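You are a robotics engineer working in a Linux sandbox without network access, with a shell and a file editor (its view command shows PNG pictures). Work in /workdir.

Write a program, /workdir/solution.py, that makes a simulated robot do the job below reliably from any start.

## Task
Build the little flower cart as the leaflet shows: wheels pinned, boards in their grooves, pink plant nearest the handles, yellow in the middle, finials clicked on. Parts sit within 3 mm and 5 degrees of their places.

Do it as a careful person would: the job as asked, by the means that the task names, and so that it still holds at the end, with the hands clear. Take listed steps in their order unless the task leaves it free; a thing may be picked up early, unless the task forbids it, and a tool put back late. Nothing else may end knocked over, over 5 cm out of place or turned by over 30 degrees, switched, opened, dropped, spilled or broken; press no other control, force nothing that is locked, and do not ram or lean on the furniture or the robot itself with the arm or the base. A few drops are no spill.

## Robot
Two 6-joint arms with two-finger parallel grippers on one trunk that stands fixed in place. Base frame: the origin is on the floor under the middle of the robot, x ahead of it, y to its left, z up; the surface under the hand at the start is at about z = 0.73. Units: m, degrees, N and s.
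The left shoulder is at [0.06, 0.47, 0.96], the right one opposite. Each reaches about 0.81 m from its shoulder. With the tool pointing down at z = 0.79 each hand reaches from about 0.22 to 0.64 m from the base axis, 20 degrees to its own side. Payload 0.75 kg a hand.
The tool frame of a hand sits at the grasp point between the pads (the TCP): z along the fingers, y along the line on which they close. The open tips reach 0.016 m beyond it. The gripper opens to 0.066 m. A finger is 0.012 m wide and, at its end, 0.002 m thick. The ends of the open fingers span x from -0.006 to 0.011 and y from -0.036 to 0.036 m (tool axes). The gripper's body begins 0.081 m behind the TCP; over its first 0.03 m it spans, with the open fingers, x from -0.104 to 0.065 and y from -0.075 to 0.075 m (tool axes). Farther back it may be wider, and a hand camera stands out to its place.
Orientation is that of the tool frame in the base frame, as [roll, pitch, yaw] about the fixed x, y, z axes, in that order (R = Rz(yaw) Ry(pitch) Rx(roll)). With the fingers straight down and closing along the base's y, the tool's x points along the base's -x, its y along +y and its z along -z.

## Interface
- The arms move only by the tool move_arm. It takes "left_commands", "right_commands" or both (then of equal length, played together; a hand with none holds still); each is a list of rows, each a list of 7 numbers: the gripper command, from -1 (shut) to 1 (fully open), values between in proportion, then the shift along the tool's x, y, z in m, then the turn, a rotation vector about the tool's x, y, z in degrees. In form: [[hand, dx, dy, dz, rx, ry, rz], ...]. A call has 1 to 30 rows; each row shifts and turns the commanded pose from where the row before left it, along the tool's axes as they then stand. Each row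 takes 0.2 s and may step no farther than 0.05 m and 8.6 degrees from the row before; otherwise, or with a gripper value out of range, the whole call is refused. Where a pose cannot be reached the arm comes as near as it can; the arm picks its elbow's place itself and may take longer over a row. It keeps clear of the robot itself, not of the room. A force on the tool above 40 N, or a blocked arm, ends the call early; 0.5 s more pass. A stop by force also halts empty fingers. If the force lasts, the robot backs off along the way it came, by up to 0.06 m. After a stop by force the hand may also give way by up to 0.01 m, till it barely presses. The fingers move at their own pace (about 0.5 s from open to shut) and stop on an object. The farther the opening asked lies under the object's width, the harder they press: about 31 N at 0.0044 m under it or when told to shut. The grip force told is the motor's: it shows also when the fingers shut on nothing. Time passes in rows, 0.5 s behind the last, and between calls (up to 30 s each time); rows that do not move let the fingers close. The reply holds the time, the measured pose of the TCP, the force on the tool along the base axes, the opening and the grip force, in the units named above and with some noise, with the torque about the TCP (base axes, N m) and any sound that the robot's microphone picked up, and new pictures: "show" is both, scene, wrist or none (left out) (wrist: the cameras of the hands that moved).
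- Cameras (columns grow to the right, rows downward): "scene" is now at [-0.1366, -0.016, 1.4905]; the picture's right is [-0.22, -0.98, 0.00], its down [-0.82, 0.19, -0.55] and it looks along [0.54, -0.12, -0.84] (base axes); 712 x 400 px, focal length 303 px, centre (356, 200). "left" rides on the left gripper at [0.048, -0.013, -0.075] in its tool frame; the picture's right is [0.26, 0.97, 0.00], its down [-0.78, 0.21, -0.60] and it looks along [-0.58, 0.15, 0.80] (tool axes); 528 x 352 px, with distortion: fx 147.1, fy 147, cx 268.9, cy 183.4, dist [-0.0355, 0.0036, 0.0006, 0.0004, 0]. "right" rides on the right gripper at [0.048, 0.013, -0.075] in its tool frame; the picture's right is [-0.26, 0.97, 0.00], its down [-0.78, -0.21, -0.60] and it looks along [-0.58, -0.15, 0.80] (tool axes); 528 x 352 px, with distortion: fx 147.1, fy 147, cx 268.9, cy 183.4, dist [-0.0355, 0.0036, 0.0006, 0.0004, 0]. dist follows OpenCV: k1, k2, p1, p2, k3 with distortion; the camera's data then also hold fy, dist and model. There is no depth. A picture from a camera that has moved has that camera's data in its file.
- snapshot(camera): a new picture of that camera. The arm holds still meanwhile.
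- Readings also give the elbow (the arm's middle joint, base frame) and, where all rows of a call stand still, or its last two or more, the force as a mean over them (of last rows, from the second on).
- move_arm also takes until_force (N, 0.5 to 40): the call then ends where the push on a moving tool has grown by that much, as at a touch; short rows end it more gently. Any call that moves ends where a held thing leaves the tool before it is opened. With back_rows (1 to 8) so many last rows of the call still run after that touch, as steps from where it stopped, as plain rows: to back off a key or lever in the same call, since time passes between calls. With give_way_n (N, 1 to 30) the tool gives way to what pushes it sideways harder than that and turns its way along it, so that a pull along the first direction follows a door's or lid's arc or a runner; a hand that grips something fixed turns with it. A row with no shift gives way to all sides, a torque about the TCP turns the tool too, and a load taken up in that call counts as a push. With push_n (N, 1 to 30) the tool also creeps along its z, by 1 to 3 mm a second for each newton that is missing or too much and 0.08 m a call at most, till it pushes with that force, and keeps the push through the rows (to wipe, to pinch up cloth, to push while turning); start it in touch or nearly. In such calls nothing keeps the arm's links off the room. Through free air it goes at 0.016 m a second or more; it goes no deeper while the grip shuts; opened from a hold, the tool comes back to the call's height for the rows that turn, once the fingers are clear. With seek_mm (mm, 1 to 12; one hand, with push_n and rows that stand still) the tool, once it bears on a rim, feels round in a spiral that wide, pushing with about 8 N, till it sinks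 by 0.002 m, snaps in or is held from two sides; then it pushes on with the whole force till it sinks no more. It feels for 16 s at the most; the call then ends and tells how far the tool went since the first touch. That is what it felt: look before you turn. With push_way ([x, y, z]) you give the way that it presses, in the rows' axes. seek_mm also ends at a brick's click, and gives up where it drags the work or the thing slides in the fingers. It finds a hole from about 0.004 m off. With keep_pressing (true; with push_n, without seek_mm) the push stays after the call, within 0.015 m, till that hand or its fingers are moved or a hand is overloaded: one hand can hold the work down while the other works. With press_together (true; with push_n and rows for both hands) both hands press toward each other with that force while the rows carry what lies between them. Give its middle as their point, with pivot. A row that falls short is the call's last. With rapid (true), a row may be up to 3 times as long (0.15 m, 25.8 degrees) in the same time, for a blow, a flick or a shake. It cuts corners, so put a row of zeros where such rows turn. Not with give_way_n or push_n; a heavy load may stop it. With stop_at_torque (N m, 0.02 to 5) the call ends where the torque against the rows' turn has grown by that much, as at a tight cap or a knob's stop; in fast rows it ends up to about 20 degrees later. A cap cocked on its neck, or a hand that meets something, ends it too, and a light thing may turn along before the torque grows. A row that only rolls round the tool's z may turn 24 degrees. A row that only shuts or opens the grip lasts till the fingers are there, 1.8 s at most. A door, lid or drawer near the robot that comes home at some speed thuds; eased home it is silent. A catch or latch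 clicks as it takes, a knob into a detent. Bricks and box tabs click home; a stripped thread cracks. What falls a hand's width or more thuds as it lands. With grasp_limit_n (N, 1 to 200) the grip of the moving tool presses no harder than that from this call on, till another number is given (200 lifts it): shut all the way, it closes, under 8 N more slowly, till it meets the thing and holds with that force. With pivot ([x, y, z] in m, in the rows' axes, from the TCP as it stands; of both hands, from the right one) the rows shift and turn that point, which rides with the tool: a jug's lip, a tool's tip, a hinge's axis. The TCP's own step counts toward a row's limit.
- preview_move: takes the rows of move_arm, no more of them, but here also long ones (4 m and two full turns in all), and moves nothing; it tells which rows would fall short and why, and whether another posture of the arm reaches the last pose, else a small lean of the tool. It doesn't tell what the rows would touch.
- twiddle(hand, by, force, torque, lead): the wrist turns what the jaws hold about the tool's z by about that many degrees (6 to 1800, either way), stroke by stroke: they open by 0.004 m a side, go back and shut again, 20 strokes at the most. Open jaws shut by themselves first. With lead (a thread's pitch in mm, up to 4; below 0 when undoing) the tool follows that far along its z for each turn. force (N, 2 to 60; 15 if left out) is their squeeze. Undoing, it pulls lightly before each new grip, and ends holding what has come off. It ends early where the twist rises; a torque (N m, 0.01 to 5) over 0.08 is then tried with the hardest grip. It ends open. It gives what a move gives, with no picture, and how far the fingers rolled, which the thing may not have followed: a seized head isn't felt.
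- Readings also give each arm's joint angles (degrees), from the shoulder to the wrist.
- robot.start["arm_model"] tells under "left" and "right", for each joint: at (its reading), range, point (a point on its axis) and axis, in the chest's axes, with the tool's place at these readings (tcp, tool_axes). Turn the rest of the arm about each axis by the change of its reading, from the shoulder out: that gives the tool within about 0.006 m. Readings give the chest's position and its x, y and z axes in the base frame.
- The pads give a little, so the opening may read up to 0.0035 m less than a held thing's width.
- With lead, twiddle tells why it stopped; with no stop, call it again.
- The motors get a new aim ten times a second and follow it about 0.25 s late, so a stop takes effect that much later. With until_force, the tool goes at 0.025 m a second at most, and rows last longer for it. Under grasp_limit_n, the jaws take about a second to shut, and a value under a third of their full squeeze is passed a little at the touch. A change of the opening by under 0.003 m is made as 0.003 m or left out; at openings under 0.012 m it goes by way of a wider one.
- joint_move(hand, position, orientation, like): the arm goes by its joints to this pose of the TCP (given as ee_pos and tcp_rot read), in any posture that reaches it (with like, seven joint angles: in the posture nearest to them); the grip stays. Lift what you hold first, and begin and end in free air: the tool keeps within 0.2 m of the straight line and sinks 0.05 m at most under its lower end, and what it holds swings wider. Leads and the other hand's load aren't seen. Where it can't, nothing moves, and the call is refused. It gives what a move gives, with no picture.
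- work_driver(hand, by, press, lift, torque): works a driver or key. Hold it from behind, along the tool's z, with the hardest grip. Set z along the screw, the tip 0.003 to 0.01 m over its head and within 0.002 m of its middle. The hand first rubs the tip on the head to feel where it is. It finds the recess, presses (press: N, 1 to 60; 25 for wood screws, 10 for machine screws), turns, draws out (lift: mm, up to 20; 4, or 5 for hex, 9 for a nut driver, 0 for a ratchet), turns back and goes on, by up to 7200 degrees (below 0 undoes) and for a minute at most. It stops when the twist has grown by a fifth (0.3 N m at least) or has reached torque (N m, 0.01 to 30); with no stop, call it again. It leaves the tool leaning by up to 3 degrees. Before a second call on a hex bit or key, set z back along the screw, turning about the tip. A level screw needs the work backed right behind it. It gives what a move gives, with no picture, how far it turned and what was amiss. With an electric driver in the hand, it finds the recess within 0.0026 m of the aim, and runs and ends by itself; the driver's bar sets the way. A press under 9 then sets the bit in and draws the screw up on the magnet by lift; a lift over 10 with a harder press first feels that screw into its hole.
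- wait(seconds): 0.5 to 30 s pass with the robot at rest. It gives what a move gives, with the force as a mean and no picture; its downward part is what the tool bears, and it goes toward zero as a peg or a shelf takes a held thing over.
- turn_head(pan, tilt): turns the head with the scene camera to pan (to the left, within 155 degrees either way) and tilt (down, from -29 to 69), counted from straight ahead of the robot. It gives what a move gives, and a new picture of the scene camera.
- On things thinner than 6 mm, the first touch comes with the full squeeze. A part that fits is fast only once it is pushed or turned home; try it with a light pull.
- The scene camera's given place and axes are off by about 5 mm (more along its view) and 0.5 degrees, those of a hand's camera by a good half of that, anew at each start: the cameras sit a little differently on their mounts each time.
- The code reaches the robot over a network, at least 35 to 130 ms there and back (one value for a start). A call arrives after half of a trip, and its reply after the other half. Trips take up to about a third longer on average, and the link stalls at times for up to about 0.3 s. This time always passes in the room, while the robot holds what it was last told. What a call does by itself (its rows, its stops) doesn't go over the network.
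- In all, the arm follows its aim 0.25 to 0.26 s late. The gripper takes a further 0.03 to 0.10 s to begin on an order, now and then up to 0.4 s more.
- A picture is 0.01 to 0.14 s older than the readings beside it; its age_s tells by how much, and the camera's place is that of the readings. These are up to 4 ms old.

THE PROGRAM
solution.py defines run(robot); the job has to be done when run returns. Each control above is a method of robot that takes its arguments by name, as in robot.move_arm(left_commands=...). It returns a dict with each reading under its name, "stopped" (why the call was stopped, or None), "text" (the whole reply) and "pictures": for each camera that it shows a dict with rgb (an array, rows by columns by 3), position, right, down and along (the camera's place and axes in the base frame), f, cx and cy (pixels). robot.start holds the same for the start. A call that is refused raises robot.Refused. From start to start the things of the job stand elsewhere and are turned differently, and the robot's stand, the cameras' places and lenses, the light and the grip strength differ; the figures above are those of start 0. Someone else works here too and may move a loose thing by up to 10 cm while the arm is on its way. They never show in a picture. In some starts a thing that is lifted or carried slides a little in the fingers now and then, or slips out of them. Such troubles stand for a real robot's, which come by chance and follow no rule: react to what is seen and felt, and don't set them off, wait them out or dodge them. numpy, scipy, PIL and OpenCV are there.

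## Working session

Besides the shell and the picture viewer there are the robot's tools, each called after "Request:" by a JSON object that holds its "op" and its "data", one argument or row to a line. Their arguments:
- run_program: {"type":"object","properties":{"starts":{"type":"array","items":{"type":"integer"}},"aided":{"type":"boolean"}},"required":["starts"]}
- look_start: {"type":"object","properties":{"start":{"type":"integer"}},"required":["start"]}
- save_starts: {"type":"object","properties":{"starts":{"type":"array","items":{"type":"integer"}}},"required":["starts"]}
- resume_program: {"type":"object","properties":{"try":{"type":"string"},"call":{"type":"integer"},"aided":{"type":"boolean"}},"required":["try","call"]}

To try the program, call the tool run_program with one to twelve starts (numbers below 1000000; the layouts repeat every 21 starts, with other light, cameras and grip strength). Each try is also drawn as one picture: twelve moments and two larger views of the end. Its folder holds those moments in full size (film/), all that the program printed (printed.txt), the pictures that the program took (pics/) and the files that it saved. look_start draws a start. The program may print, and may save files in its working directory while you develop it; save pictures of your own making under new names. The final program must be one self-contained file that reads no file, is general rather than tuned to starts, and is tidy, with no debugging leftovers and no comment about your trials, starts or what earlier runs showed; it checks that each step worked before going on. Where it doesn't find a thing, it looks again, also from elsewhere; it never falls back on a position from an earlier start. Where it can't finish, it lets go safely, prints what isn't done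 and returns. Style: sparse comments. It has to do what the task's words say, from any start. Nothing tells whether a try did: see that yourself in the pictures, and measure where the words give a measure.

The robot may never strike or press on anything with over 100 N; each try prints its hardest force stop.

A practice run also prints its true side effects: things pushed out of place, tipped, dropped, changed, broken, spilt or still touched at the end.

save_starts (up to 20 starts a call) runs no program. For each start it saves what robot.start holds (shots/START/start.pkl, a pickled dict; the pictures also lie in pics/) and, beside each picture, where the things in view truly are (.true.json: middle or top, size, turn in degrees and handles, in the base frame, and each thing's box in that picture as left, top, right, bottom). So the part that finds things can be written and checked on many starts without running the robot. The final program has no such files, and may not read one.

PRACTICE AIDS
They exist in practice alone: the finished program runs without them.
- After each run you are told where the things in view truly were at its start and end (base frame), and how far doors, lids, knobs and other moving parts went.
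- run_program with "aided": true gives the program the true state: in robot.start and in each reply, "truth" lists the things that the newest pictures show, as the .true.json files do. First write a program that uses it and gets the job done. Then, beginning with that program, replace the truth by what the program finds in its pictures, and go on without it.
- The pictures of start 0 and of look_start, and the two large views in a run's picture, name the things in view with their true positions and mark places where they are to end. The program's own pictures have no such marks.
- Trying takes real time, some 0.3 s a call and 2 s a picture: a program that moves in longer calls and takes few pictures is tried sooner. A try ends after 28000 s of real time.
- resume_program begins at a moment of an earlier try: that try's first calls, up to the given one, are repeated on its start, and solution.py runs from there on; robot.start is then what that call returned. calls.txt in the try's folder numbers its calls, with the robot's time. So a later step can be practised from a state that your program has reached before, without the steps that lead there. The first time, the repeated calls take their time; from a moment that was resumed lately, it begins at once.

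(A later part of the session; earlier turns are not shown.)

Request:
{"op": "run_program", "data": {
  "starts": [24,31,35,38,40,21,43,25,48,28,29,32],
  "aided": true
}}

```text
start 24: the program ran to its end; ended at 1533 s after 834 calls; force stops 0; side effects: none; picture: runs/034_start24/film.png
truly, at the start (base frame, m): cart chassis middle [0.363, 0.062, 0.777], turned 80.0 degrees; side board middle [0.346, 0.33, 0.755], turned -82.0 degrees; side board middle [0.395, 0.337, 0.755], turned -82.0 degrees; tail board middle [0.445, 0.344, 0.755], turned -82.0 degrees; cart wheel middle [0.621, -0.067, 0.782], turned -91.0 degrees; canopy pole middle [0.618, -0.177, 0.813], turned -91.0 degrees; cart wheel middle [0.681, -0.068, 0.782], turned -91.0 degrees; linch pin middle [0.515, -0.28, 0.736], turned -179.0 degrees; canopy pole middle [0.678, -0.178, 0.813], turned -91.0 degrees; striped canopy middle [0.591, 0.26, 0.754], turned -104.0 degrees; pink potted plant middle [0.474, -0.136, 0.766], turned 13.0 degrees; yellow potted plant middle [0.386, -0.362, 0.766], turned -170.0 degrees; purple potted plant middle [0.443, -0.217, 0.766], turned -78.0 degrees; ball finial middle [0.506, 0.491, 0.739], turned 143.0 degrees; board rack middle [0.395, 0.337, 0.739], turned -82.0 degrees
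truly, at the end (base frame, m): cart chassis middle [0.357, 0.019, 0.777], turned -91.0 degrees; side board middle [0.346, 0.33, 0.755], turned -82.0 degrees; side board middle [0.395, 0.337, 0.755], turned -82.0 degrees; tail board middle [0.445, 0.344, 0.755], turned -82.0 degrees; cart wheel middle [0.418, -0.043, 0.768], turned 89.0 degrees; linch pin middle [0.513, -0.183, 0.736], turned 176.0 degrees; canopy pole middle [0.538, -0.224, 0.813], turned -95.0 degrees; cart wheel middle [0.294, -0.041, 0.769], turned 89.0 degrees; canopy pole middle [0.598, -0.23, 0.813], turned -95.0 degrees; striped canopy middle [0.591, 0.26, 0.754], turned -104.0 degrees; pink potted plant middle [0.324, -0.261, 0.766], turned 73.0 degrees; yellow potted plant middle [0.386, -0.362, 0.766], turned -170.0 degrees; purple potted plant middle [0.443, -0.217, 0.766], turned -78.0 degrees; ball finial middle [0.506, 0.491, 0.739], turned 143.0 degrees; ball finial middle [0.523, -0.013, 0.739], turned 106.0 degrees; flower dish middle [0.475, -0.55, 0.738], turned -90.0 degrees
Trouble with bringing the chassis within reach: the right arm cannot reach so far
Trouble with fitting a linch pin: the linch pin is not to be seen
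Not done: fitting a linch pin, fitting a linch pin, fitting a tail board, fitting a side board, fitting a side board, fitting a pink plant, fitting a yellow plant, fitting a purple plant, fitting a pole, fitting a pole, fitting a canopy, fitting a finial, fitting a finial, clicking the finials on, putting the wheel rack back, the last check

start 31: the program ran to its end; ended at 1852 s after 1541 calls; force stops 0; side effects: none; picture: runs/034_start31/film.png
truly, at the start (base frame, m): cart chassis middle [0.554, 0.035, 0.777], turned -92.0 degrees; side board middle [0.493, 0.298, 0.755], turned -87.0 degrees; side board middle [0.543, 0.301, 0.755], turned -87.0 degrees; tail board middle [0.593, 0.304, 0.755], turned -87.0 degrees; cart wheel middle [0.593, -0.225, 0.782], turned -103.0 degrees; canopy pole middle [0.569, -0.332, 0.813], turned -103.0 degrees; cart wheel middle [0.652, -0.238, 0.782], turned -103.0 degrees; canopy pole middle [0.628, -0.345, 0.813], turned -103.0 degrees; striped canopy middle [0.72, 0.185, 0.754], turned -90.0 degrees; pink potted plant middle [0.371, -0.079, 0.766], turned 89.0 degrees; yellow potted plant middle [0.353, -0.187, 0.766], turned 82.0 degrees; purple potted plant middle [0.493, -0.296, 0.766], turned 130.0 degrees; ball finial middle [0.313, 0.11, 0.739], turned -128.0 degrees; board rack middle [0.543, 0.301, 0.739], turned -87.0 degrees; wheel rack middle [0.613, -0.275, 0.743], turned -103.0 degrees; column sleeve middle [0.595, -0.435, 0.757], turned -90.0 degrees
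truly, at the end (base frame, m): cart chassis middle [0.348, 0.021, 0.777], turned -90.0 degrees; side board middle [0.306, 0.001, 0.805], turned -90.0 degrees; side board middle [0.389, 0.001, 0.805], turned -90.0 degrees; cart wheel middle [0.41, -0.039, 0.768], turned -90.0 degrees; linch pin middle [0.267, -0.04, 0.774], turned -60.0 degrees; canopy pole middle [0.348, -0.109, 0.863], turned -69.0 degrees; cart wheel middle [0.286, -0.04, 0.769], turned 90.0 degrees; linch pin middle [0.429, -0.039, 0.774], turned 80.0 degrees; striped canopy middle [0.347, 0.0, 0.907], turned -90.0 degrees; pink potted plant middle [0.348, 0.054, 0.822], turned 100.0 degrees; yellow potted plant middle [0.348, 0.0, 0.822], turned 129.0 degrees; purple potted plant middle [0.348, -0.053, 0.822], turned 176.0 degrees; ball finial middle [0.347, 0.11, 0.944], turned 94.0 degrees; ball finial middle [0.348, -0.109, 0.944], turned 134.0 degrees; leaflet middle [0.473, 0.791, 0.863], turned 180.0 degrees; flower dish middle [0.525, -0.55, 0.738], turned -90.0 degrees
The flower cart is built.

start 35: the program ran to its end; ended at 2993 s after 2361 calls; force stops 0; side effects: none; picture: runs/034_start35/film.png
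truly, at the start (base frame, m): cart chassis middle [0.515, 0.026, 0.777], turned -90.0 degrees; side board middle [0.442, 0.334, 0.755], turned -108.0 degrees; side board middle [0.49, 0.319, 0.755], turned -108.0 degrees; tail board middle [0.537, 0.304, 0.755], turned -108.0 degrees; cart wheel middle [0.53, -0.216, 0.782], turned -94.0 degrees; linch pin middle [0.388, -0.18, 0.736], turned -177.0 degrees; canopy pole middle [0.523, -0.326, 0.813], turned -94.0 degrees; cart wheel middle [0.589, -0.22, 0.782], turned -94.0 degrees; linch pin middle [0.674, -0.155, 0.736], turned 170.0 degrees; canopy pole middle [0.582, -0.33, 0.813], turned -94.0 degrees; striped canopy middle [0.67, 0.185, 0.754], turned -90.0 degrees; pink potted plant middle [0.324, 0.011, 0.766], turned -64.0 degrees; yellow potted plant middle [0.387, -0.434, 0.766], turned 176.0 degrees; purple potted plant middle [0.336, -0.115, 0.766], turned -62.0 degrees; ball finial middle [0.321, 0.089, 0.739], turned 133.0 degrees; wheel rack middle [0.557, -0.263, 0.743], turned -94.0 degrees
truly, at the end (base frame, m): cart chassis middle [0.353, 0.023, 0.777], turned -91.0 degrees; side board middle [0.311, 0.003, 0.805], turned -91.0 degrees; side board middle [0.395, 0.002, 0.805], turned -91.0 degrees; tail board middle [0.354, 0.092, 0.805], turned -1.0 degrees; cart wheel middle [0.414, -0.038, 0.768], turned -91.0 degrees; linch pin middle [0.272, -0.037, 0.774], turned 74.0 degrees; canopy pole middle [0.352, -0.107, 0.863], turned -64.0 degrees; cart wheel middle [0.291, -0.037, 0.768], turned -91.0 degrees; linch pin middle [0.433, -0.039, 0.774], turned -155.0 degrees; striped canopy middle [0.353, 0.002, 0.907], turned -91.0 degrees; pink potted plant middle [0.353, 0.055, 0.822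], turned -74.0 degrees; yellow potted plant middle [0.353, 0.002, 0.822], turned -75.0 degrees; purple potted plant middle [0.352, -0.05, 0.822], turned -92.0 degrees; ball finial middle [0.354, 0.111, 0.944], turned -116.0 degrees; ball finial middle [0.352, -0.107, 0.944], turned 111.0 degrees; flower dish middle [0.475, -0.55, 0.738], turned -90.0 degrees
Trouble with fitting a linch pin: missed the linch pin
Trouble with fitting a finial: missed the finial
Trouble with fitting a finial: the finial is not where it was
Trouble with fitting a finial: left arm: stopped (left hand): the held thing left the tool; the commanded pose is now the measured one
Trouble with fitting a finial: the finial slipped out
The flower cart is built.

start 38: the program ran to its end; ended at 1914 s after 1470 calls; force stops 0; side effects: none; picture: runs/034_start38/film.png
truly, at the start (base frame, m): cart chassis middle [0.515, 0.026, 0.777], turned -90.0 degrees; side board middle [0.354, 0.279, 0.755], turned -75.0 degrees; side board middle [0.402, 0.292, 0.755], turned -75.0 degrees; tail board middle [0.451, 0.305, 0.755], turned -75.0 degrees; cart wheel middle [0.561, -0.249, 0.782], turned -88.0 degrees; canopy pole middle [0.565, -0.359, 0.813], turned -88.0 degrees; cart wheel middle [0.621, -0.247, 0.782], turned -88.0 degrees; canopy pole middle [0.625, -0.357, 0.813], turned -88.0 degrees; striped canopy middle [0.67, 0.185, 0.754], turned -90.0 degrees; pink potted plant middle [0.277, -0.147, 0.766], turned 115.0 degrees; yellow potted plant middle [0.467, -0.411, 0.766], turned 118.0 degrees; purple potted plant middle [0.472, -0.17, 0.766], turned 88.0 degrees; ball finial middle [0.539, 0.283, 0.739], turned -127.0 degrees; board rack middle [0.402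, 0.292, 0.739], turned -75.0 degrees; wheel rack middle [0.592, -0.293, 0.743], turned -88.0 degrees; column sleeve middle [0.545, -0.435, 0.757], turned -90.0 degrees
truly, at the end (base frame, m): cart chassis middle [0.349, 0.023, 0.777], turned -89.0 degrees; side board middle [0.307, 0.001, 0.805], turned -89.0 degrees; side board middle [0.391, 0.003, 0.805], turned -89.0 degrees; cart wheel middle [0.411, -0.037, 0.768], turned -89.0 degrees; linch pin middle [0.269, -0.039, 0.774], turned -59.0 degrees; canopy pole middle [0.351, -0.107, 0.863], turned -50.0 degrees; cart wheel middle [0.288, -0.039, 0.768], turned -89.0 degrees; linch pin middle [0.43, -0.037, 0.774], turned 93.0 degrees; striped canopy middle [0.349, 0.002, 0.907], turned -89.0 degrees; pink potted plant middle [0.348, 0.055, 0.822], turned 156.0 degrees; yellow potted plant middle [0.349, 0.001, 0.822], turned 118.0 degrees; purple potted plant middle [0.351, -0.052, 0.822], turned 103.0 degrees; ball finial middle [0.351, -0.108, 0.944], turned 121.0 degrees; ball finial middle [0.347, 0.111, 0.944], turned 97.0 degrees; flower dish middle [0.475, -0.55, 0.738], turned -90.0 degrees; leaflet middle [0.423, 0.791, 0.863], turned 180.0 degrees
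The flower cart is built.

start 40: the program ran to its end; ended at 2431 s after 1786 calls; force stops 0; side effects: none; picture: runs/034_start40/film.png
truly, at the start (base frame, m): cart chassis middle [0.411, 0.082, 0.777], turned 33.0 degrees; side board middle [0.423, 0.368, 0.755], turned -99.0 degrees; side board middle [0.472, 0.359, 0.755], turned -99.0 degrees; tail board middle [0.522, 0.351, 0.755], turned -99.0 degrees; cart wheel middle [0.548, -0.21, 0.782], turned -93.0 degrees; canopy pole middle [0.542, -0.32, 0.813], turned -93.0 degrees; cart wheel middle [0.608, -0.214, 0.782], turned -93.0 degrees; canopy pole middle [0.601, -0.324, 0.813], turned -93.0 degrees; striped canopy middle [0.67, 0.185, 0.754], turned -90.0 degrees; pink potted plant middle [0.342, -0.248, 0.766], turned -172.0 degrees; yellow potted plant middle [0.345, -0.312, 0.766], turned 88.0 degrees; purple potted plant middle [0.378, -0.156, 0.766], turned 85.0 degrees; candelabra foot middle [0.505, -0.715, 0.789], turned -90.0 degrees; drip pan middle [0.45, -0.845, 0.736], turned -90.0 degrees; flower dish middle [0.475, -0.55, 0.738], turned -90.0 degrees; drip pan middle [0.45, -0.927, 0.736], turned -90.0 degrees
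truly, at the end (base frame, m): cart chassis middle [0.344, 0.022, 0.777], turned -90.0 degrees; side board middle [0.302, 0.001, 0.805], turned -90.0 degrees; side board middle [0.386, 0.002, 0.805], turned -90.0 degrees; tail board middle [0.343, 0.091, 0.805], turned 0.0 degrees; cart wheel middle [0.406, -0.039, 0.768], turned -90.0 degrees; linch pin middle [0.263, -0.039, 0.774], turned 79.0 degrees; canopy pole middle [0.345, -0.108, 0.863], turned -58.0 degrees; cart wheel middle [0.283, -0.039, 0.768], turned -90.0 degrees; linch pin middle [0.425, -0.038, 0.774], turned -157.0 degrees; striped canopy middle [0.344, 0.001, 0.907], turned -90.0 degrees; pink potted plant middle [0.344, 0.055, 0.822], turned 142.0 degrees; yellow potted plant middle [0.344, 0.001, 0.822], turned 47.0 degrees; purple potted plant middle [0.343, -0.052, 0.822], turned 67.0 degrees; ball finial middle [0.343, 0.11, 0.944], turned 37.0 degrees; ball finial middle [0.345, -0.108, 0.944], turned 114.0 degrees; flower dish middle [0.475, -0.55, 0.738], turned -90.0 degrees
Trouble with bringing the chassis within reach: the chassis is not where it was
Trouble with fitting a linch pin: no hand can get at the linch pin
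Trouble with fitting a purple plant: right arm: stopped in row 6 (right hand): the held thing left the tool; the commanded pose is now the measured one
The flower cart is built.

start 21: the program ran to its end; ended at 2009 s after 1621 calls; force stops 0; side effects: none; picture: runs/034_start21/film.png
truly, at the start (base frame, m): cart chassis middle [0.443, 0.02, 0.777], turned 89.0 degrees; side board middle [0.423, 0.309, 0.755], turned -87.0 degrees; side board middle [0.473, 0.312, 0.755], turned -87.0 degrees; tail board middle [0.523, 0.315, 0.755], turned -87.0 degrees; cart wheel middle [0.552, -0.227, 0.782], turned -88.0 degrees; canopy pole middle [0.556, -0.337, 0.813], turned -88.0 degrees; cart wheel middle [0.612, -0.224, 0.782], turned -88.0 degrees; canopy pole middle [0.616, -0.334, 0.813], turned -88.0 degrees; striped canopy middle [0.625, 0.213, 0.754], turned -93.0 degrees; pink potted plant middle [0.468, -0.198, 0.766], turned -85.0 degrees; yellow potted plant middle [0.32, -0.331, 0.766], turned -66.0 degrees; purple potted plant middle [0.36, -0.244, 0.766], turned 62.0 degrees; ball finial middle [0.597, 0.478, 0.739], turned -61.0 degrees; ball finial middle [0.607, 0.045, 0.739], turned 159.0 degrees; board rack middle [0.473, 0.312, 0.739], turned -87.0 degrees; wheel rack middle [0.584, -0.27, 0.743], turned -88.0 degrees
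truly, at the end (base frame, m): cart chassis middle [0.347, 0.018, 0.777], turned -91.0 degrees; side board middle [0.305, -0.002, 0.805], turned -91.0 degrees; side board middle [0.389, -0.004, 0.805], turned -91.0 degrees; cart wheel middle [0.408, -0.044, 0.768], turned -91.0 degrees; linch pin middle [0.266, -0.041, 0.774], turned -50.0 degrees; canopy pole middle [0.345, -0.111, 0.863], turned -54.0 degrees; cart wheel middle [0.285, -0.042, 0.769], turned -91.0 degrees; linch pin middle [0.427, -0.044, 0.774], turned 108.0 degrees; striped canopy middle [0.347, -0.003, 0.907], turned -91.0 degrees; pink potted plant middle [0.348, 0.051, 0.822], turned -69.0 degrees; yellow potted plant middle [0.347, -0.003, 0.822], turned -112.0 degrees; purple potted plant middle [0.346, -0.055, 0.822], turned 23.0 degrees; ball finial middle [0.349, 0.106, 0.944], turned -151.0 degrees; ball finial middle [0.345, -0.111, 0.944], turned 168.0 degrees; flower dish middle [0.475, -0.55, 0.738], turned -90.0 degrees; leaflet middle [0.423, 0.791, 0.863], turned 180.0 degrees
Trouble with fitting a finial: the finial is not where it was
Trouble with fitting a finial: missed the finial
The flower cart is built.

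start 43: the program ran to its end; ended at 1905 s after 1518 calls; force stops 0; side effects: none; picture: runs/034_start43/film.png
truly, at the start (base frame, m): cart chassis middle [0.512, 0.028, 0.777], turned -90.0 degrees; side board middle [0.473, 0.294, 0.755], turned -88.0 degrees; side board middle [0.523, 0.296, 0.755], turned -88.0 degrees; tail board middle [0.573, 0.298, 0.755], turned -88.0 degrees; cart wheel middle [0.606, -0.206, 0.782], turned -112.0 degrees; linch pin middle [0.584, -0.262, 0.756], turned -112.0 degrees; canopy pole middle [0.565, -0.308, 0.813], turned -112.0 degrees; cart wheel middle [0.662, -0.228, 0.782], turned -112.0 degrees; canopy pole middle [0.621, -0.33, 0.813], turned -112.0 degrees; striped canopy middle [0.67, 0.185, 0.754], turned -90.0 degrees; pink potted plant middle [0.362, -0.104, 0.766], turned 44.0 degrees; yellow potted plant middle [0.32, -0.336, 0.766], turned 90.0 degrees; purple potted plant middle [0.324, -0.193, 0.766], turned -1.0 degrees; ball finial middle [0.388, 0.384, 0.739], turned 123.0 degrees; ball finial middle [0.649, 0.417, 0.739], turned -56.0 degrees; column sleeve middle [0.545, -0.435, 0.757], turned -90.0 degrees
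truly, at the end (base frame, m): cart chassis middle [0.346, 0.028, 0.777], turned -89.0 degrees; side board middle [0.304, 0.007, 0.805], turned -89.0 degrees; side board middle [0.388, 0.008, 0.805], turned -89.0 degrees; tail board middle [0.345, 0.097, 0.805], turned 1.0 degrees; cart wheel middle [0.408, -0.032, 0.768], turned -89.0 degrees; linch pin middle [0.265, -0.035, 0.774], turned -48.0 degrees; canopy pole middle [0.348, -0.102, 0.863], turned -81.0 degrees; cart wheel middle [0.285, -0.034, 0.768], turned -89.0 degrees; linch pin middle [0.427, -0.032, 0.774], turned 77.0 degrees; striped canopy middle [0.346, 0.007, 0.907], turned -89.0 degrees; pink potted plant middle [0.345, 0.06, 0.822], turned 64.0 degrees; yellow potted plant middle [0.345, 0.007, 0.822], turned 41.0 degrees; purple potted plant middle [0.347, -0.046, 0.822], turned -52.0 degrees; ball finial middle [0.344, 0.117, 0.944], turned 104.0 degrees; ball finial middle [0.348, -0.102, 0.944], turned 117.0 degrees; flower dish middle [0.475, -0.55, 0.738], turned -90.0 degrees
The flower cart is built.

start 25: the program ran to its end; ended at 1896 s after 1461 calls; force stops 0; side effects: none; picture: runs/034_start25/film.png
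truly, at the start (base frame, m): cart chassis middle [0.34, 0.04, 0.777], turned -73.0 degrees; side board middle [0.347, 0.327, 0.755], turned -91.0 degrees; side board middle [0.397, 0.325, 0.755], turned -91.0 degrees; tail board middle [0.447, 0.324, 0.755], turned -91.0 degrees; cart wheel middle [0.616, -0.214, 0.782], turned -117.0 degrees; canopy pole middle [0.566, -0.312, 0.813], turned -117.0 degrees; cart wheel middle [0.67, -0.242, 0.782], turned -117.0 degrees; canopy pole middle [0.62, -0.339, 0.813], turned -117.0 degrees; striped canopy middle [0.598, 0.217, 0.754], turned -78.0 degrees; pink potted plant middle [0.583, 0.033, 0.766], turned 100.0 degrees; yellow potted plant middle [0.34, -0.259, 0.766], turned -6.0 degrees; purple potted plant middle [0.477, -0.276, 0.766], turned -2.0 degrees; candelabra foot middle [0.505, -0.715, 0.789], turned -90.0 degrees; drip pan middle [0.45, -0.845, 0.736], turned -90.0 degrees; flower dish middle [0.475, -0.55, 0.738], turned -90.0 degrees; drip pan middle [0.45, -0.927, 0.736], turned -90.0 degrees
truly, at the end (base frame, m): cart chassis middle [0.349, 0.022, 0.777], turned -89.0 degrees; side board middle [0.308, 0.0, 0.805], turned -89.0 degrees; side board middle [0.392, 0.001, 0.805], turned -89.0 degrees; cart wheel middle [0.412, -0.038, 0.768], turned -89.0 degrees; linch pin middle [0.269, -0.04, 0.774], turned -18.0 degrees; canopy pole middle [0.351, -0.107, 0.863], turned -87.0 degrees; cart wheel middle [0.289, -0.04, 0.768], turned -89.0 degrees; linch pin middle [0.431, -0.037, 0.774], turned 59.0 degrees; striped canopy middle [0.349, 0.001, 0.907], turned -89.0 degrees; pink potted plant middle [0.349, 0.053, 0.822], turned -177.0 degrees; yellow potted plant middle [0.35, 0.002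, 0.822], turned 67.0 degrees; purple potted plant middle [0.35, -0.051, 0.822], turned 3.0 degrees; ball finial middle [0.348, 0.11, 0.944], turned 158.0 degrees; ball finial middle [0.351, -0.107, 0.944], turned 149.0 degrees; flower dish middle [0.475, -0.55, 0.738], turned -90.0 degrees; leaflet middle [0.423, 0.791, 0.863], turned 180.0 degrees
The flower cart is built.

start 48: the program ran to its end; ended at 6518 s after 7398 calls; force stops 0; side effects: cart side is still touched; picture: runs/034_start48/film.png
truly, at the start (base frame, m): cart chassis middle [0.434, 0.073, 0.777], turned -90.0 degrees; side board middle [0.371, 0.382, 0.755], turned -127.0 degrees; side board middle [0.412, 0.352, 0.755], turned -127.0 degrees; tail board middle [0.452, 0.322, 0.755], turned -127.0 degrees; cart wheel middle [0.587, -0.213, 0.782], turned -73.0 degrees; canopy pole middle [0.619, -0.318, 0.813], turned -73.0 degrees; cart wheel middle [0.645, -0.195, 0.782], turned -73.0 degrees; canopy pole middle [0.676, -0.301, 0.813], turned -73.0 degrees; striped canopy middle [0.648, 0.175, 0.754], turned -87.0 degrees; pink potted plant middle [0.416, -0.116, 0.766], turned 127.0 degrees; yellow potted plant middle [0.373, -0.379, 0.766], turned -90.0 degrees; purple potted plant middle [0.257, -0.159, 0.766], turned -69.0 degrees; ball finial middle [0.65, 0.489, 0.739], turned 151.0 degrees; ball finial middle [0.559, -0.089, 0.739], turned 37.0 degrees; board rack middle [0.412, 0.352, 0.739], turned -127.0 degrees
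truly, at the end (base frame, m): cart chassis middle [0.348, 0.021, 0.777], turned -89.0 degrees; side board middle [0.283, 0.551, 1.034], turned 178.0 degrees; side board middle [0.412, 0.352, 0.755], turned -127.0 degrees; tail board middle [0.452, 0.322, 0.755], turned -127.0 degrees; cart wheel middle [0.41, -0.039, 0.768], turned -89.0 degrees; canopy pole middle [0.622, -0.315, 0.813], turned -77.0 degrees; cart wheel middle [0.286, -0.04, 0.768], turned -89.0 degrees; linch pin middle [0.43, -0.038, 0.774], turned 71.0 degrees; canopy pole middle [0.681, -0.301, 0.813], turned -77.0 degrees; striped canopy middle [0.648, 0.175, 0.754], turned -87.0 degrees; pink potted plant middle [0.32, -0.258, 0.766], turned 154.0 degrees; yellow potted plant middle [0.373, -0.379, 0.766], turned -90.0 degrees; purple potted plant middle [0.42, -0.238, 0.766], turned -110.0 degrees; ball finial middle [0.65, 0.489, 0.739], turned 151.0 degrees; ball finial middle [0.559, -0.089, 0.739], turned 37.0 degrees; flower dish middle [0.475, -0.55, 0.738], turned -90.0 degrees
Trouble with bringing the chassis within reach: the pink plant is not where it was
Trouble with fitting a tail board: the tail board does not go in
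Trouble with fitting a tail board: left arm: stopped (left hand): the arm was blocked (hand on the robot's body); the commanded pose is now the measured one
Not done: fitting a tail board, fitting a side board, fitting a side board, fitting a pink plant, fitting a yellow plant, fitting a purple plant, fitting a pole, fitting a pole, fitting a canopy, fitting a finial, fitting a finial, clicking the finials on, the last check

start 28: the program ran to its end; ended at 1914 s after 1528 calls; force stops 0; side effects: none; picture: runs/034_start28/film.png
truly, at the start (base frame, m): cart chassis middle [0.503, 0.069, 0.777], turned -91.0 degrees; side board middle [0.336, 0.399, 0.755], turned -102.0 degrees; side board middle [0.385, 0.389, 0.755], turned -102.0 degrees; tail board middle [0.434, 0.378, 0.755], turned -102.0 degrees; cart wheel middle [0.528, -0.179, 0.782], turned -57.0 degrees; canopy pole middle [0.587, -0.271, 0.813], turned -57.0 degrees; cart wheel middle [0.578, -0.146, 0.782], turned -57.0 degrees; canopy pole middle [0.638, -0.238, 0.813], turned -57.0 degrees; striped canopy middle [0.67, 0.235, 0.754], turned -90.0 degrees; pink potted plant middle [0.336, 0.016, 0.766], turned -122.0 degrees; yellow potted plant middle [0.321, -0.238, 0.766], turned -143.0 degrees; purple potted plant middle [0.326, -0.137, 0.766], turned -34.0 degrees; ball finial middle [0.439, 0.532, 0.739], turned -175.0 degrees; ball finial middle [0.64, 0.388, 0.739], turned -147.0 degrees; drip pan middle [0.45, -0.795, 0.736], turned -90.0 degrees; candelabra foot middle [0.505, -0.665, 0.789], turned -90.0 degrees
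truly, at the end (base frame, m): cart chassis middle [0.348, 0.021, 0.777], turned -91.0 degrees; side board middle [0.39, -0.001, 0.805], turned -91.0 degrees; side board middle [0.306, 0.002, 0.805], turned -91.0 degrees; tail board middle [0.349, 0.091, 0.805], turned -1.0 degrees; cart wheel middle [0.409, -0.041, 0.769], turned 89.0 degrees; linch pin middle [0.267, -0.038, 0.774], turned -62.0 degrees; canopy pole middle [0.346, -0.109, 0.863], turned -30.0 degrees; cart wheel middle [0.286, -0.038, 0.768], turned 89.0 degrees; linch pin middle [0.427, -0.041, 0.774], turned 107.0 degrees; canopy pole middle [0.351, 0.11, 0.863], turned -21.0 degrees; striped canopy middle [0.348, 0.001, 0.907], turned -91.0 degrees; pink potted plant middle [0.35, 0.053, 0.822], turned 118.0 degrees; yellow potted plant middle [0.348, 0.001, 0.822], turned -78.0 degrees; purple potted plant middle [0.346, -0.053, 0.822], turned 5.0 degrees; ball finial middle [0.351, 0.11, 0.944], turned 166.0 degrees; ball finial middle [0.346, -0.109, 0.944], turned 153.0 degrees
The flower cart is built.

start 29: the program ran to its end; ended at 2018 s after 1198 calls; force stops 0; side effects: none; picture: runs/034_start29/film.png
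truly, at the start (base frame, m): cart chassis middle [0.453, 0.061, 0.777], turned 34.0 degrees; side board middle [0.51, 0.381, 0.755], turned -94.0 degrees; side board middle [0.56, 0.378, 0.755], turned -94.0 degrees; tail board middle [0.61, 0.375, 0.755], turned -94.0 degrees; cart wheel middle [0.585, -0.164, 0.782], turned -85.0 degrees; canopy pole middle [0.595, -0.273, 0.813], turned -85.0 degrees; cart wheel middle [0.645, -0.158, 0.782], turned -85.0 degrees; canopy pole middle [0.655, -0.268, 0.813], turned -85.0 degrees; striped canopy middle [0.712, 0.172, 0.754], turned -90.0 degrees; pink potted plant middle [0.51, -0.242, 0.766], turned 177.0 degrees; yellow potted plant middle [0.516, -0.36, 0.766], turned -127.0 degrees; purple potted plant middle [0.404, -0.315, 0.766], turned -61.0 degrees; ball finial middle [0.367, 0.395, 0.739], turned 101.0 degrees; ball finial middle [0.403, 0.351, 0.739], turned 92.0 degrees; board rack middle [0.56, 0.378, 0.739], turned -94.0 degrees; wheel rack middle [0.619, -0.206, 0.743], turned -85.0 degrees
truly, at the end (base frame, m): cart chassis middle [0.351, 0.024, 0.777], turned -90.0 degrees; side board middle [0.309, 0.003, 0.805], turned -90.0 degrees; side board middle [0.561, 0.378, 0.755], turned -94.0 degrees; tail board middle [0.352, 0.092, 0.805], turned 0.0 degrees; cart wheel middle [0.413, -0.038, 0.768], turned -90.0 degrees; canopy pole middle [0.594, -0.283, 0.813], turned -85.0 degrees; cart wheel middle [0.289, -0.037, 0.769], turned -90.0 degrees; linch pin middle [0.431, -0.038, 0.774], turned 94.0 degrees; canopy pole middle [0.653, -0.278, 0.813], turned -85.0 degrees; striped canopy middle [0.712, 0.172, 0.754], turned -90.0 degrees; pink potted plant middle [0.51, -0.242, 0.766],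 turned 177.0 degrees; yellow potted plant middle [0.516, -0.36, 0.766], turned -127.0 degrees; purple potted plant middle [0.404, -0.315, 0.766], turned -61.0 degrees; ball finial middle [0.367, 0.395, 0.739], turned 101.0 degrees; ball finial middle [0.403, 0.351, 0.739], turned 92.0 degrees; flower dish middle [0.525, -0.5, 0.738], turned -90.0 degrees
Trouble with fitting a side board: the side board is not home
Trouble with fitting a side board: the side board is not where it was
Trouble with fitting a side board: the side board is not to be seen
Not done: fitting a side board, fitting a side board, fitting a pink plant, fitting a yellow plant, fitting a purple plant, fitting a pole, fitting a pole, fitting a canopy, fitting a finial, fitting a finial, clicking the finials on, the last check

start 32: the program ran to its end; ended at 2115 s after 1646 calls; force stops 0; side effects: none; picture: runs/034_start32/film.png
truly, at the start (base frame, m): cart chassis middle [0.509, 0.03, 0.777], turned -89.0 degrees; side board middle [0.471, 0.286, 0.755], turned -82.0 degrees; side board middle [0.52, 0.293, 0.755], turned -82.0 degrees; tail board middle [0.57, 0.3, 0.755], turned -82.0 degrees; cart wheel middle [0.559, -0.205, 0.782], turned -87.0 degrees; linch pin middle [0.478, -0.161, 0.736], turned -179.0 degrees; canopy pole middle [0.565, -0.315, 0.813], turned -87.0 degrees; cart wheel middle [0.618, -0.202, 0.782], turned -87.0 degrees; canopy pole middle [0.625, -0.312, 0.813], turned -87.0 degrees; striped canopy middle [0.67, 0.185, 0.754], turned -90.0 degrees; pink potted plant middle [0.361, 0.029, 0.766], turned -98.0 degrees; yellow potted plant middle [0.381, -0.165, 0.766], turned 118.0 degrees; purple potted plant middle [0.422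, -0.373, 0.766], turned -39.0 degrees; ball finial middle [0.343, 0.25, 0.739], turned -165.0 degrees; candelabra foot middle [0.505, -0.715, 0.789], turned -90.0 degrees; drip pan middle [0.45, -0.845, 0.736], turned -90.0 degrees
truly, at the end (base frame, m): cart chassis middle [0.351, 0.021, 0.777], turned -91.0 degrees; side board middle [0.308, 0.001, 0.805], turned -90.0 degrees; side board middle [0.392, 0.0, 0.805], turned -90.0 degrees; cart wheel middle [0.412, -0.041, 0.768], turned -91.0 degrees; linch pin middle [0.43, -0.041, 0.774], turned -165.0 degrees; canopy pole middle [0.35, -0.109, 0.863], turned -57.0 degrees; cart wheel middle [0.289, -0.04, 0.768], turned -91.0 degrees; linch pin middle [0.27, -0.039, 0.774], turned -31.0 degrees; striped canopy middle [0.351, 0.0, 0.907], turned -90.0 degrees; pink potted plant middle [0.351, 0.052, 0.822], turned -104.0 degrees; yellow potted plant middle [0.35, -0.001, 0.822], turned 158.0 degrees; purple potted plant middle [0.35, -0.053, 0.822], turned -58.0 degrees; ball finial middle [0.351, 0.109, 0.944], turned 100.0 degrees; ball finial middle [0.35, -0.11, 0.944], turned 126.0 degrees; flower dish middle [0.475, -0.55, 0.738], turned -90.0 degrees; leaflet middle [0.422, 0.791, 0.863], turned -180.0 degrees
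Trouble with fitting a wheel: right arm: stopped in row 10 (right hand): the held thing left the tool; the commanded pose is now the measured one
The flower cart is built.
```

```bash
cd /workdir; cat dev/70_job.py
```

```text
# ---------------------------------------------------------------- the job

class Job(Eyes):
    def __init__(self, robot):
        super().__init__(robot)
        self.slots, self.station, self.checked, self.tugged = leaflet_steps(), None, False, np.zeros(3)

    def source(self, part):
        if part.held():
            return InHand(part.parent)
        out = EZ * 0.02
        if part.parent in self.racks:
            out[2] += part.parent.shape.high[2] + TABLE - put(part.pose(), part.shape.hull)[:, 2].min()
        elif part.parent:
            slot = min((s for s in self.slots if s.name == part.name), key=lambda s: np.linalg.norm(self.slot_site(part, s).T - part.pose(), axis=0)[3])
            out = self.slot_site(part, slot).out
        return Site(part, part.pose(), out, True)

    def zone(self, T):
        """The room that the cart and the work on it take up."""
        return Shape([box(UNKNOWN, (-168, 128), (-62, 62), (0, 100)), box(UNKNOWN, (-10, 90), (-130, 130), (0, 100))]), T

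    def spots(self, part, keep_free, count):
        """Bare places on the table that are easy to reach, with their costs."""
        points = np.c_[lattice(np.arange(24, 58, 2), np.arange(-40, 50, 2)) / 100, np.full(17 * 45, TABLE + 0.01)]
        bodies = Room(self.arms[0], [part], keep_free, True).bodies
        room = np.min([shape.distance(put(inv(T), points)) for shape, T in bodies], 0) - part.shape.radius
        cost = np.min([(np.linalg.norm(points[:, :2] - best, axis=1) / 0.12) ** 2 for best in ((0.33, 0.25), (0.33, -0.25), (0.22, 0))], 0)
        cost += (np.minimum(room - 0.04, 0) / 0.02) ** 2
        cost[room < 0.005] = np.inf
        spots = []
        while len(spots) < count and cost.min() < np.inf:
            spots.append((cost.min(), points[cost.argmin()] * (1, 1, 0)))
            cost[np.linalg.norm(points - points[cost.argmin()], axis=1) < 0.07] = np.inf
        return spots

    def resting_sites(self, part, keep_free, count):
        rests = part.kind.rests[part.name == 'wheel':1 + (part.name in ('wheel', 'finial') or part.pose()[2, 2] < 0.5 and 'plant' in part.name)]
        return [(cost, Site(part, T, EZ * 0.025), Site(part, T, EZ * 0.02, True))
                for cost, spot in self.spots(part, keep_free, count) for R, period in rests for yaw in range(0, period, 20)
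                for T in [shifted(resting(part.shape, rz(yaw) @ R), spot)]]

    def slot_site(self, part, slot):
        cart = self.cart.pose()
        return Site(part, cart @ slot.T, cart[:3, :3] @ slot.out * (slot.depth + slot.clear), slot=slot)

    def grip(self, move):
        """Closes the fingers on a part; returns the pose of the tool that was aimed at."""
        arm, part, grasp = move.arm, move.part, move.grasp
        base = part.parent if isinstance(part.parent, Part) else part

        def aim(back):
            return part.pose() @ move.turns[0] @ grasp.T @ pose((0, 0, -back))

        if not part.held():
            self.park(self.other(arm))
        arm.jaws(grasp.opening)
        self.go(arm, arm.reach(aim(grasp.back)))
        for back in (grasp.back - 0.02, 0):
            base.loosen(ON_TABLE / 8)
            sight = self.look(arm, part)
            if sight.presence(part) < (-0.1 if any(t.rides_on(base) for t in sight.found) else 0.4):
                part.inspected = base.inspected = False
                raise Trouble(f'the {part.name} is not where it was')
            arm.glide(aim(back))
        arm.grasp = grasp
        arm.jaws(grasp.width - 0.001 if part in self.racks else 0)
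        if not -0.0045 < arm.gap - grasp.width < 0.003 + abs(grasp.skew) * 0.0003:
            self.let_go(arm)
            part.inspected = False
            raise Trouble(f'missed the {part.name}')
        return aim(0)

    def take(self, move):
        arm, part, holder, aim = move.arm, move.part, move.part.parent, self.grip(move)
        d = offset(pose(PAD), inv(arm.pose()) @ aim @ pose(PAD)) * (1, 0, 1, 0, 1, 0)
        part.set(arm, nudged(pose(PAD), d) @ pose(-PAD) @ inv(move.grasp.held), sigmas((1, 0.3, 0.8), (1.5, 3, 1.5)), PAD)
        arm.load, part.dropped = part, False
        arm.servo.weigh(0.2 + 10 * part.shape.radius)
        for slot in self.slots:
            slot.part = None if slot.part is part else slot.part
        if holder in self.arms:
            self.let_go(holder)
            self.park(holder)
        elif holder:
            holder.loosen(ON_TABLE / 5)
        arm.glide(shifted(arm.pose(), move.source.out), 0.008, holder is None)

    def let_go(self, arm):
        arm.load = None
        arm.servo.weigh(0.02)
        arm.jaws(arm.grasp.opening)
        arm.glide(arm.pose() @ pose((0, 0, -arm.grasp.back)))

    def set_down(self, arm, goal):
        part = arm.load
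        self.look(arm, part)
        for height in (0.007, 0.004, 0.0015, -0.001):
            tool = shifted(goal, EZ * height) @ inv(part.T)
            arm.glide(tool, 0.008, height > 0.005)
            if arm.miss(tool, PAD)[2] < -0.002:
                break
        part.set(None, shifted(goal, (part.pose() - goal)[:3, 3] * (1, 1, 0)), ON_TABLE / 3)
        self.let_go(arm)
        self.look(arm, part)

    def carry(self, move):
        if move.arm.load is None:
            self.take(move)
        goal = move.target.T @ move.turns[1]
        self.go(move.arm, move.arm.reach(shifted(goal, move.target.out) @ inv(move.part.T)))
        return goal

    def best(self, routes):
        moves = cheapest(self.arms, routes)
        if moves is None:
            raise Trouble(f'no hand can get at the {routes[0][1][0][0].part.name}' if routes else 'the table is full')
        return moves[0]

    def set_aside(self, part, keep_free):
        self.inspect(part)
        source = self.source(part)
        move = self.best([(cost, [(source, site)]) for cost, site, _ in self.resting_sites(part, keep_free, 10)])
        self.set_down(move.arm, self.carry(move))

    def cart_ways(self, station):
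        """Ways for the chassis to the station, turning either way round, early, late or all along."""
        T = self.cart.pose()
        d, turning = offset(T, station)[:3], wrap(heading(station[:3, 0]) - heading(T[:3, 0]))
        for by, early in itertools.product((turning, turning - 360 * np.sign(turning)), (1, 0.3, 3)):
            if abs(by) < 215:
                steps = np.linspace(0, 1, 3 + int(abs(by) / 7 + np.linalg.norm(d) * 40))
                yield abs(by) * DEG + (early != 1) / 4, [pose(T[:3, 3] + d * k ** early, rz(by * k) @ T[:3, :3]) for k in steps]

    def large(self, besides):
        things = [t for t in self.world.solids() if t.shape.radius > 0.09 and t.parent is None and t is not besides]
        return [(t.shape, t.pose()) for t in things] + [(shape, pose()) for shape in self.world.strangers]

    def in_the_way(self, keep_free):
        return [part for part in self.loose()
                if part.found() and part.shape.radius < 0.09 and gaps(keep_free, part.middle()[None], part.shape.radius)[0] < 0.005]

    def choose_station(self):
        """The way, past the racks and the canopy, to where both hands can work on the cart."""
        fixed = self.large(self.cart)
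        outline, zone, best = skin(CHASSIS, 0.03, 0)[:, :3], skin(self.zone(None)[0], 0.03, 0)[:, :3], (np.inf, None)
        for x, y, yaw in itertools.product((0.35, 0.365, 0.38), (0, -0.01, 0.01, -0.02, 0.02, -0.04), (-90, -80, -100, -70, -110)):
            T = pose((x, y, TABLE), rz(yaw))
            for cost, way in self.cart_ways(T):
                cost += ((x - 0.35) / 0.02) ** 2 + (y / 0.025) ** 2 + ((yaw + 90) / 12) ** 2
                if cost < best[0]:
                    points = np.concatenate([put(U, outline) for U in way[1:]] + [put(T, zone)])
                    cost += (max(0.012 - gaps(fixed, points, 0).min(), 0) / 0.004) ** 2
                    best = min(best, (cost, way), key=lambda option: option[0])
        return best[1]

    def bring_cart(self):
        """Sets aside what stands in the way and shifts the chassis, just above the table, to where it is built."""
        self.overview()
        self.inspect(self.cart)
        way = self.choose_station()
        keep_free = [(CHASSIS, T) for T in way] + [self.zone(way[-1])]
        for part in self.in_the_way(keep_free):
            self.set_aside(part, keep_free)
        turning = sum(abs(offset(A, B)[5]) for A, B in zip(way, way[1:]))
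        for leg in np.array_split(np.array(way[1:]), 1 + int(turning / DEG / 105)):
            lift = EZ * 0.005
            move = self.best([(0, [(Site(self.cart, self.cart.pose(), lift, True), Site(self.cart, leg[-1], lift))])])
            self.take(move)
            for T in leg:
                move.arm.glide(shifted(T, lift) @ inv(self.cart.T), 0.02)
            self.set_down(move.arm, leg[-1])
        self.station = way[-1]

    def routes(self, parts, slot):
        """The ways to the slot: straight there, or with a new hold after a stop on the table or in the other pin hole."""
        routes, holes = [], [s for s in self.slots if s is not slot and s.name == slot.name == 'linch pin' and not s.filled()]
        for part in parts:
            source, target = self.source(part), self.slot_site(part, slot)
            routes.append((0, [(source, target)]))
            if part.shape.radius < 0.06 and 'board' not in part.name:
                stops = self.resting_sites(part, [self.zone(self.cart.pose())], 8)
                routes += [(4 + cost, [(source, down), (up, target)]) for cost, down, up in stops]
                for hole in (self.slot_site(part, s) for s in holes):
                    routes.append((8, [(source, hole), (hole, target)]))
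                    routes += [(12 + cost, [(source, down), (up, hole), (hole, target)]) for cost, down, up in stops]
        return routes

    def hand_over(self, part, slot):
        """Picks up a part that lies the wrong way and holds it out to the other hand; returns that hand's move."""
        if not part.held():
            source = self.source(part)
            self.take(self.best([(0, [(source, source)])]))
        giver, target, routes = part.parent, self.slot_site(part, slot), []
        for bearing, tilt, roll in itertools.product((60, 90, 120), (35, 50, 65), range(0, 360, 30)):
            tool = pose((0.38, 0, 1.02), rz(-bearing * np.sign(giver.shoulder[1])) @ ry(180 - tilt) @ rz(roll))
            if giver.strain(tool) < 10:
                routes.append((giver.strain(tool), [(Site(part, tool @ part.T, EZ * 0.005, True, giver=giver), target)]))
        move = self.best(routes)
        self.park(move.arm)
        self.go(giver, giver.reach(move.source.T @ inv(part.T)))
        part.unsettle()
        self.look(giver, part)
        return move

    def drag(self, part, goal):
        return [(0, [(Site(part, part.pose(), DRAGGED, True), Site(part, goal, DRAGGED, True))])]

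    def swept(self, part, goal):
        return [(part.shape, T) for T in np.linspace(part.T, goal, 4)[1:]]

    def tug(self, part, goal):
        """Drags a large thing over the table."""
        for other in self.in_the_way(self.swept(part, goal)):
            self.set_aside(other, self.swept(part, goal) + [self.zone(self.cart.pose())])
        by, move = offset(part.pose(), goal)[:3], self.best(self.drag(part, goal))
        self.grip(move)
        self.tugged = self.tugged + by * (part in self.racks)
        move.arm.glide(shifted(move.arm.pose(), by + DRAGGED), 0.008, False)
        part.set(None, shifted(part.T, by), ON_TABLE / 2)
        self.let_go(move.arm)
        self.look(move.arm, part)

    def tugs(self, part):
        """The places that a large thing can be dragged to, with their costs."""
        around, outline = self.large(part) + [self.zone(self.cart.pose())], skin(part.shape, 0.01, 0)[:, :3]
        least = min(gaps(around, put(part.T, outline), 0).min(), 0.004)
        for R in ROUND[::3]:
            for length in (0.025, 0.05, 0.075, 0.1):
                goal = shifted(part.T, R[:, 0] * length)
                if gaps(around, put(goal, outline), 0).min() < least:
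                    break
                yield 0.5 + length / 0.04 + 1.5 * len(self.in_the_way(self.swept(part, goal))), goal

    def access(self, part, other=None, T=None):
        """How hard a part is to get at, or would be with another thing at T."""
        other = other or self.head
        kept, other.T = other.T, T
        source = self.source(part)
        moves = cheapest(self.arms, [(0, [(source, source)])], 14)
        other.T = kept
        return moves[0].cost if moves else 99

    def clear_way(self, part):
        """Helps the hands get at a part: sets aside a small thing, or drags the wheel rack or the canopy."""
        options, rack = [(self.access(part) - 4.5, None)], self.racks[0]
        if options[0][0] < 1:
            return
        keep_free = [self.zone(self.cart.pose()), (Shape([Ball(UNKNOWN, (0, 0, 0), 120)]), pose(part.middle()))]
        for other in self.parts + [rack]:
            if not other.found() or np.linalg.norm(other.middle() - part.middle()) > other.shape.radius + 0.12:
                continue
            if other is not part and other.shape.radius < 0.06 and other.parent in (None, rack):
                options.append((self.access(part, other), functools.partial(self.set_aside, other, keep_free)))
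            elif other is rack or other is self.canopy and other.parent is None:
                for cost, goal in sorted(self.tugs(other), key=lambda tug: tug[0]):
                    bound = min(option[0] for option in options)
                    if cost < bound and (cost := cost + self.access(part, other, goal)) < bound and cheapest(self.arms, self.drag(other, goal)):
                        options.append((cost, functools.partial(self.tug, other, goal)))
        action = min(options, key=lambda option: option[0])[1]
        if action:
            action()

    def put_rack_back(self):
        self.inspect(self.racks[0])
        self.tug(self.racks[0], shifted(self.racks[0].T, -self.tugged))
        self.checked = False

    def fill(self, slot):
        self.glance()
        self.inspect(self.cart)
        slot.part = None
        for _ in range(5):
            fixed = [s.part for s in self.slots if s.filled() and (s is not self.slots[3] or slot is not self.slots[2])]
            parts = [p for p in self.parts if p.name == slot.name and p not in fixed]
            parts = [p for p in parts if p.held()] or [p for p in parts if p.rides_on(self.cart)] or parts
            for part in parts:
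                self.inspect(part)
            part = parts[0]
            if not part.held():
                part = min(parts, key=self.access)
                self.clear_way(part)
            moves = cheapest(self.arms, self.routes(parts, slot))
            if not moves and part.name.split()[-1] not in ('wheel', 'board', 'pole'):
                self.set_aside(part, [self.zone(self.cart.pose())])
                continue
            move = moves[0] if moves else self.hand_over(part, slot)
            goal = self.carry(move)
            if move.target.slot:
                return Fitting(self, move.arm, move.target.slot, move.turns[1]).run()
            self.set_down(move.arm, goal)
        raise Trouble(f'no good hold on the {slot.name}')

    def straddle(self, arm, finial):
        """Sets the slightly parted fingertips on a finial, with the bulk of the hand turned away from the other one."""
        def tool(R, height):
            return pose(finial.pose()[:3, 3] + EZ * (0.0095 + height), R) @ pose(-PAD)

        outward = unit(finial.pose()[:2, 3] - self.canopy.pose()[:2, 3])
        R = min((R @ ry(180) for R in ROUND), key=lambda R: arm.strain(tool(R, 0.03)) + 3 * max(R[:2, 0] @ outward, 0))
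        arm.jaws(0.013)
        self.go(arm, arm.reach(tool(R, 0.03)))
        for height in (0.01, 0.002):
            self.cart.loosen(ON_TABLE / 10)
            sight = self.look(arm, finial)
            if self.canopy not in sight.found or finial not in sight.found and sight.presence(finial) < 0:
                raise Trouble('a finial is not where it was')
            arm.glide(tool(R, height))
        return arm.reach(tool(R, 0))

    def click_finials(self):
        """Presses the finials till they snap. The rear one is held down meanwhile, or the cart would tip."""
        slots = self.slots[-2:]
        arms = sorted(self.arms, key=lambda arm: np.linalg.norm(slots[0].part.middle() - arm.shoulder))
        postures = [self.straddle(arm, slot.part) for arm, slot in zip(arms, slots)]
        for arm, posture, slot in zip(arms, postures, slots):
            snaps = self.world.snaps
            for newtons in range(3, 30, 3):
                if slot is slots[1] and 0.7 * newtons > holding:
                    holding += 3
                    arms[0].press(postures[0], holding)
                arm.press(posture, newtons)
                arm.call('wait', seconds=0.5)
                slot.fast |= self.world.snaps > snaps
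                if slot.fast:
                    break
            if slot is slots[0]:
                holding = newtons
        for arm, posture in zip(arms[::-1], postures[::-1]):
            with contextlib.suppress(Halted):
                arm.press(posture, 0)
            with contextlib.suppress(Halted):
                arm.jaws(0.03)
            arm.glide(shifted(arm.tool(posture), EZ * 0.03), free=False)
        if not all(slot.fast for slot in slots):
            raise Trouble('a finial has not clicked')

    def check(self):
        """Looks at the finished cart from both sides; a part that is plainly missing is fitted anew.

        The plants are in the shade by now, and were seen in place before.
        """
        evidence = np.zeros(len(self.slots))
        for side in self.cart.pose()[:3, 1] * [[1], [-1]]:
            sight = self.peer(put(self.cart.pose(), (0.02, 0, 0.08)), near=0.2, side=1.2 * side)
            if not sight or not any(part.rides_on(self.cart) for part in sight.found):
                self.cart.inspected = False
                raise Trouble('the cart is not where it was')
            evidence += [sight.presence(slot.part) for slot in self.slots]
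        for slot in itertools.compress(self.slots, evidence < -0.2):
            if 'plant' not in slot.name and not self.sits(slot.part, slot.part.parent, slot.part.T, -0.3):
                raise Trouble(f'a {slot.name} has come off')
        self.park_both()
        self.checked = True

    def astray(self):
        """Whether the cart has to be brought to its station, and can still be held by its tray."""
        if self.station is None or not self.cart.found():
            return True
        off = offset(self.station, self.cart.pose())
        return (np.linalg.norm(off[:2]) > 0.03 or abs(off[5]) > 15 * DEG) and not self.slots[7].filled()

    def undone(self):
        """What is left to do, in order, as (words, action)."""
        if not self.surveyed:
            yield 'finding the parts', self.survey
        if self.astray():
            yield 'bringing the chassis within reach', self.bring_cart
        for slot in self.slots:
            if not slot.filled():
                yield f'fitting a {slot.name}', functools.partial(self.fill, slot)
        if not all(slot.fast for slot in self.slots[-2:]):
            yield 'clicking the finials on', self.click_finials
        if np.linalg.norm(self.tugged) > 0.03:
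            yield 'putting the wheel rack back', self.put_rack_back
        if not self.checked:
            yield 'the last check', self.check

    def recover(self):
        """Takes the hands away from the work and finds out how things stand."""
        for arm in self.arms:
            arm.call('wait', seconds=1)
            with contextlib.suppress(Trouble):
                if arm.load:
                    arm.check_hold()
            if arm.pose()[2, 3] < TABLE + 0.27 and Room(arm).clearance([arm.posture()], arm.beads()) < 0.004:
                with contextlib.suppress(Trouble):
                    arm.glide(shifted(arm.pose(), EZ * 0.03) if arm.load else arm.pose() @ pose((0, 0, -0.03)), free=False)
        self.overview()

    def build(self):
        failures, told, troubled = collections.Counter(), set(), False
        while max(failures.values(), default=0) < 12:
            words, action = next(self.undone(), ('', None))
            if action is None:
                return
            try:
                (self.recover if troubled and self.surveyed else action)()
                troubled = False
            except (Trouble, ArithmeticError, ValueError) as trouble:
                if str(trouble) not in told:
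                    print(f'Trouble with {words}: {trouble}')
                told.add(str(trouble))
                failures[words], troubled = failures[words] + (4 if isinstance(trouble, Missing) else 1), True

    def give_up(self):
        """Sets down what the hands hold and takes them away."""
        for arm in self.arms:
            with contextlib.suppress(Trouble):
                if arm.load:
                    self.set_aside(arm.load, [])
            with contextlib.suppress(Trouble):
                self.park(arm)


def run(robot):
    job = Job(robot)
    job.build()
    left = [words for words, _ in job.undone()]
    if left:
        job.give_up()
    print('Not done: ' + ', '.join(left) if left else 'The flower cart is built.')
```

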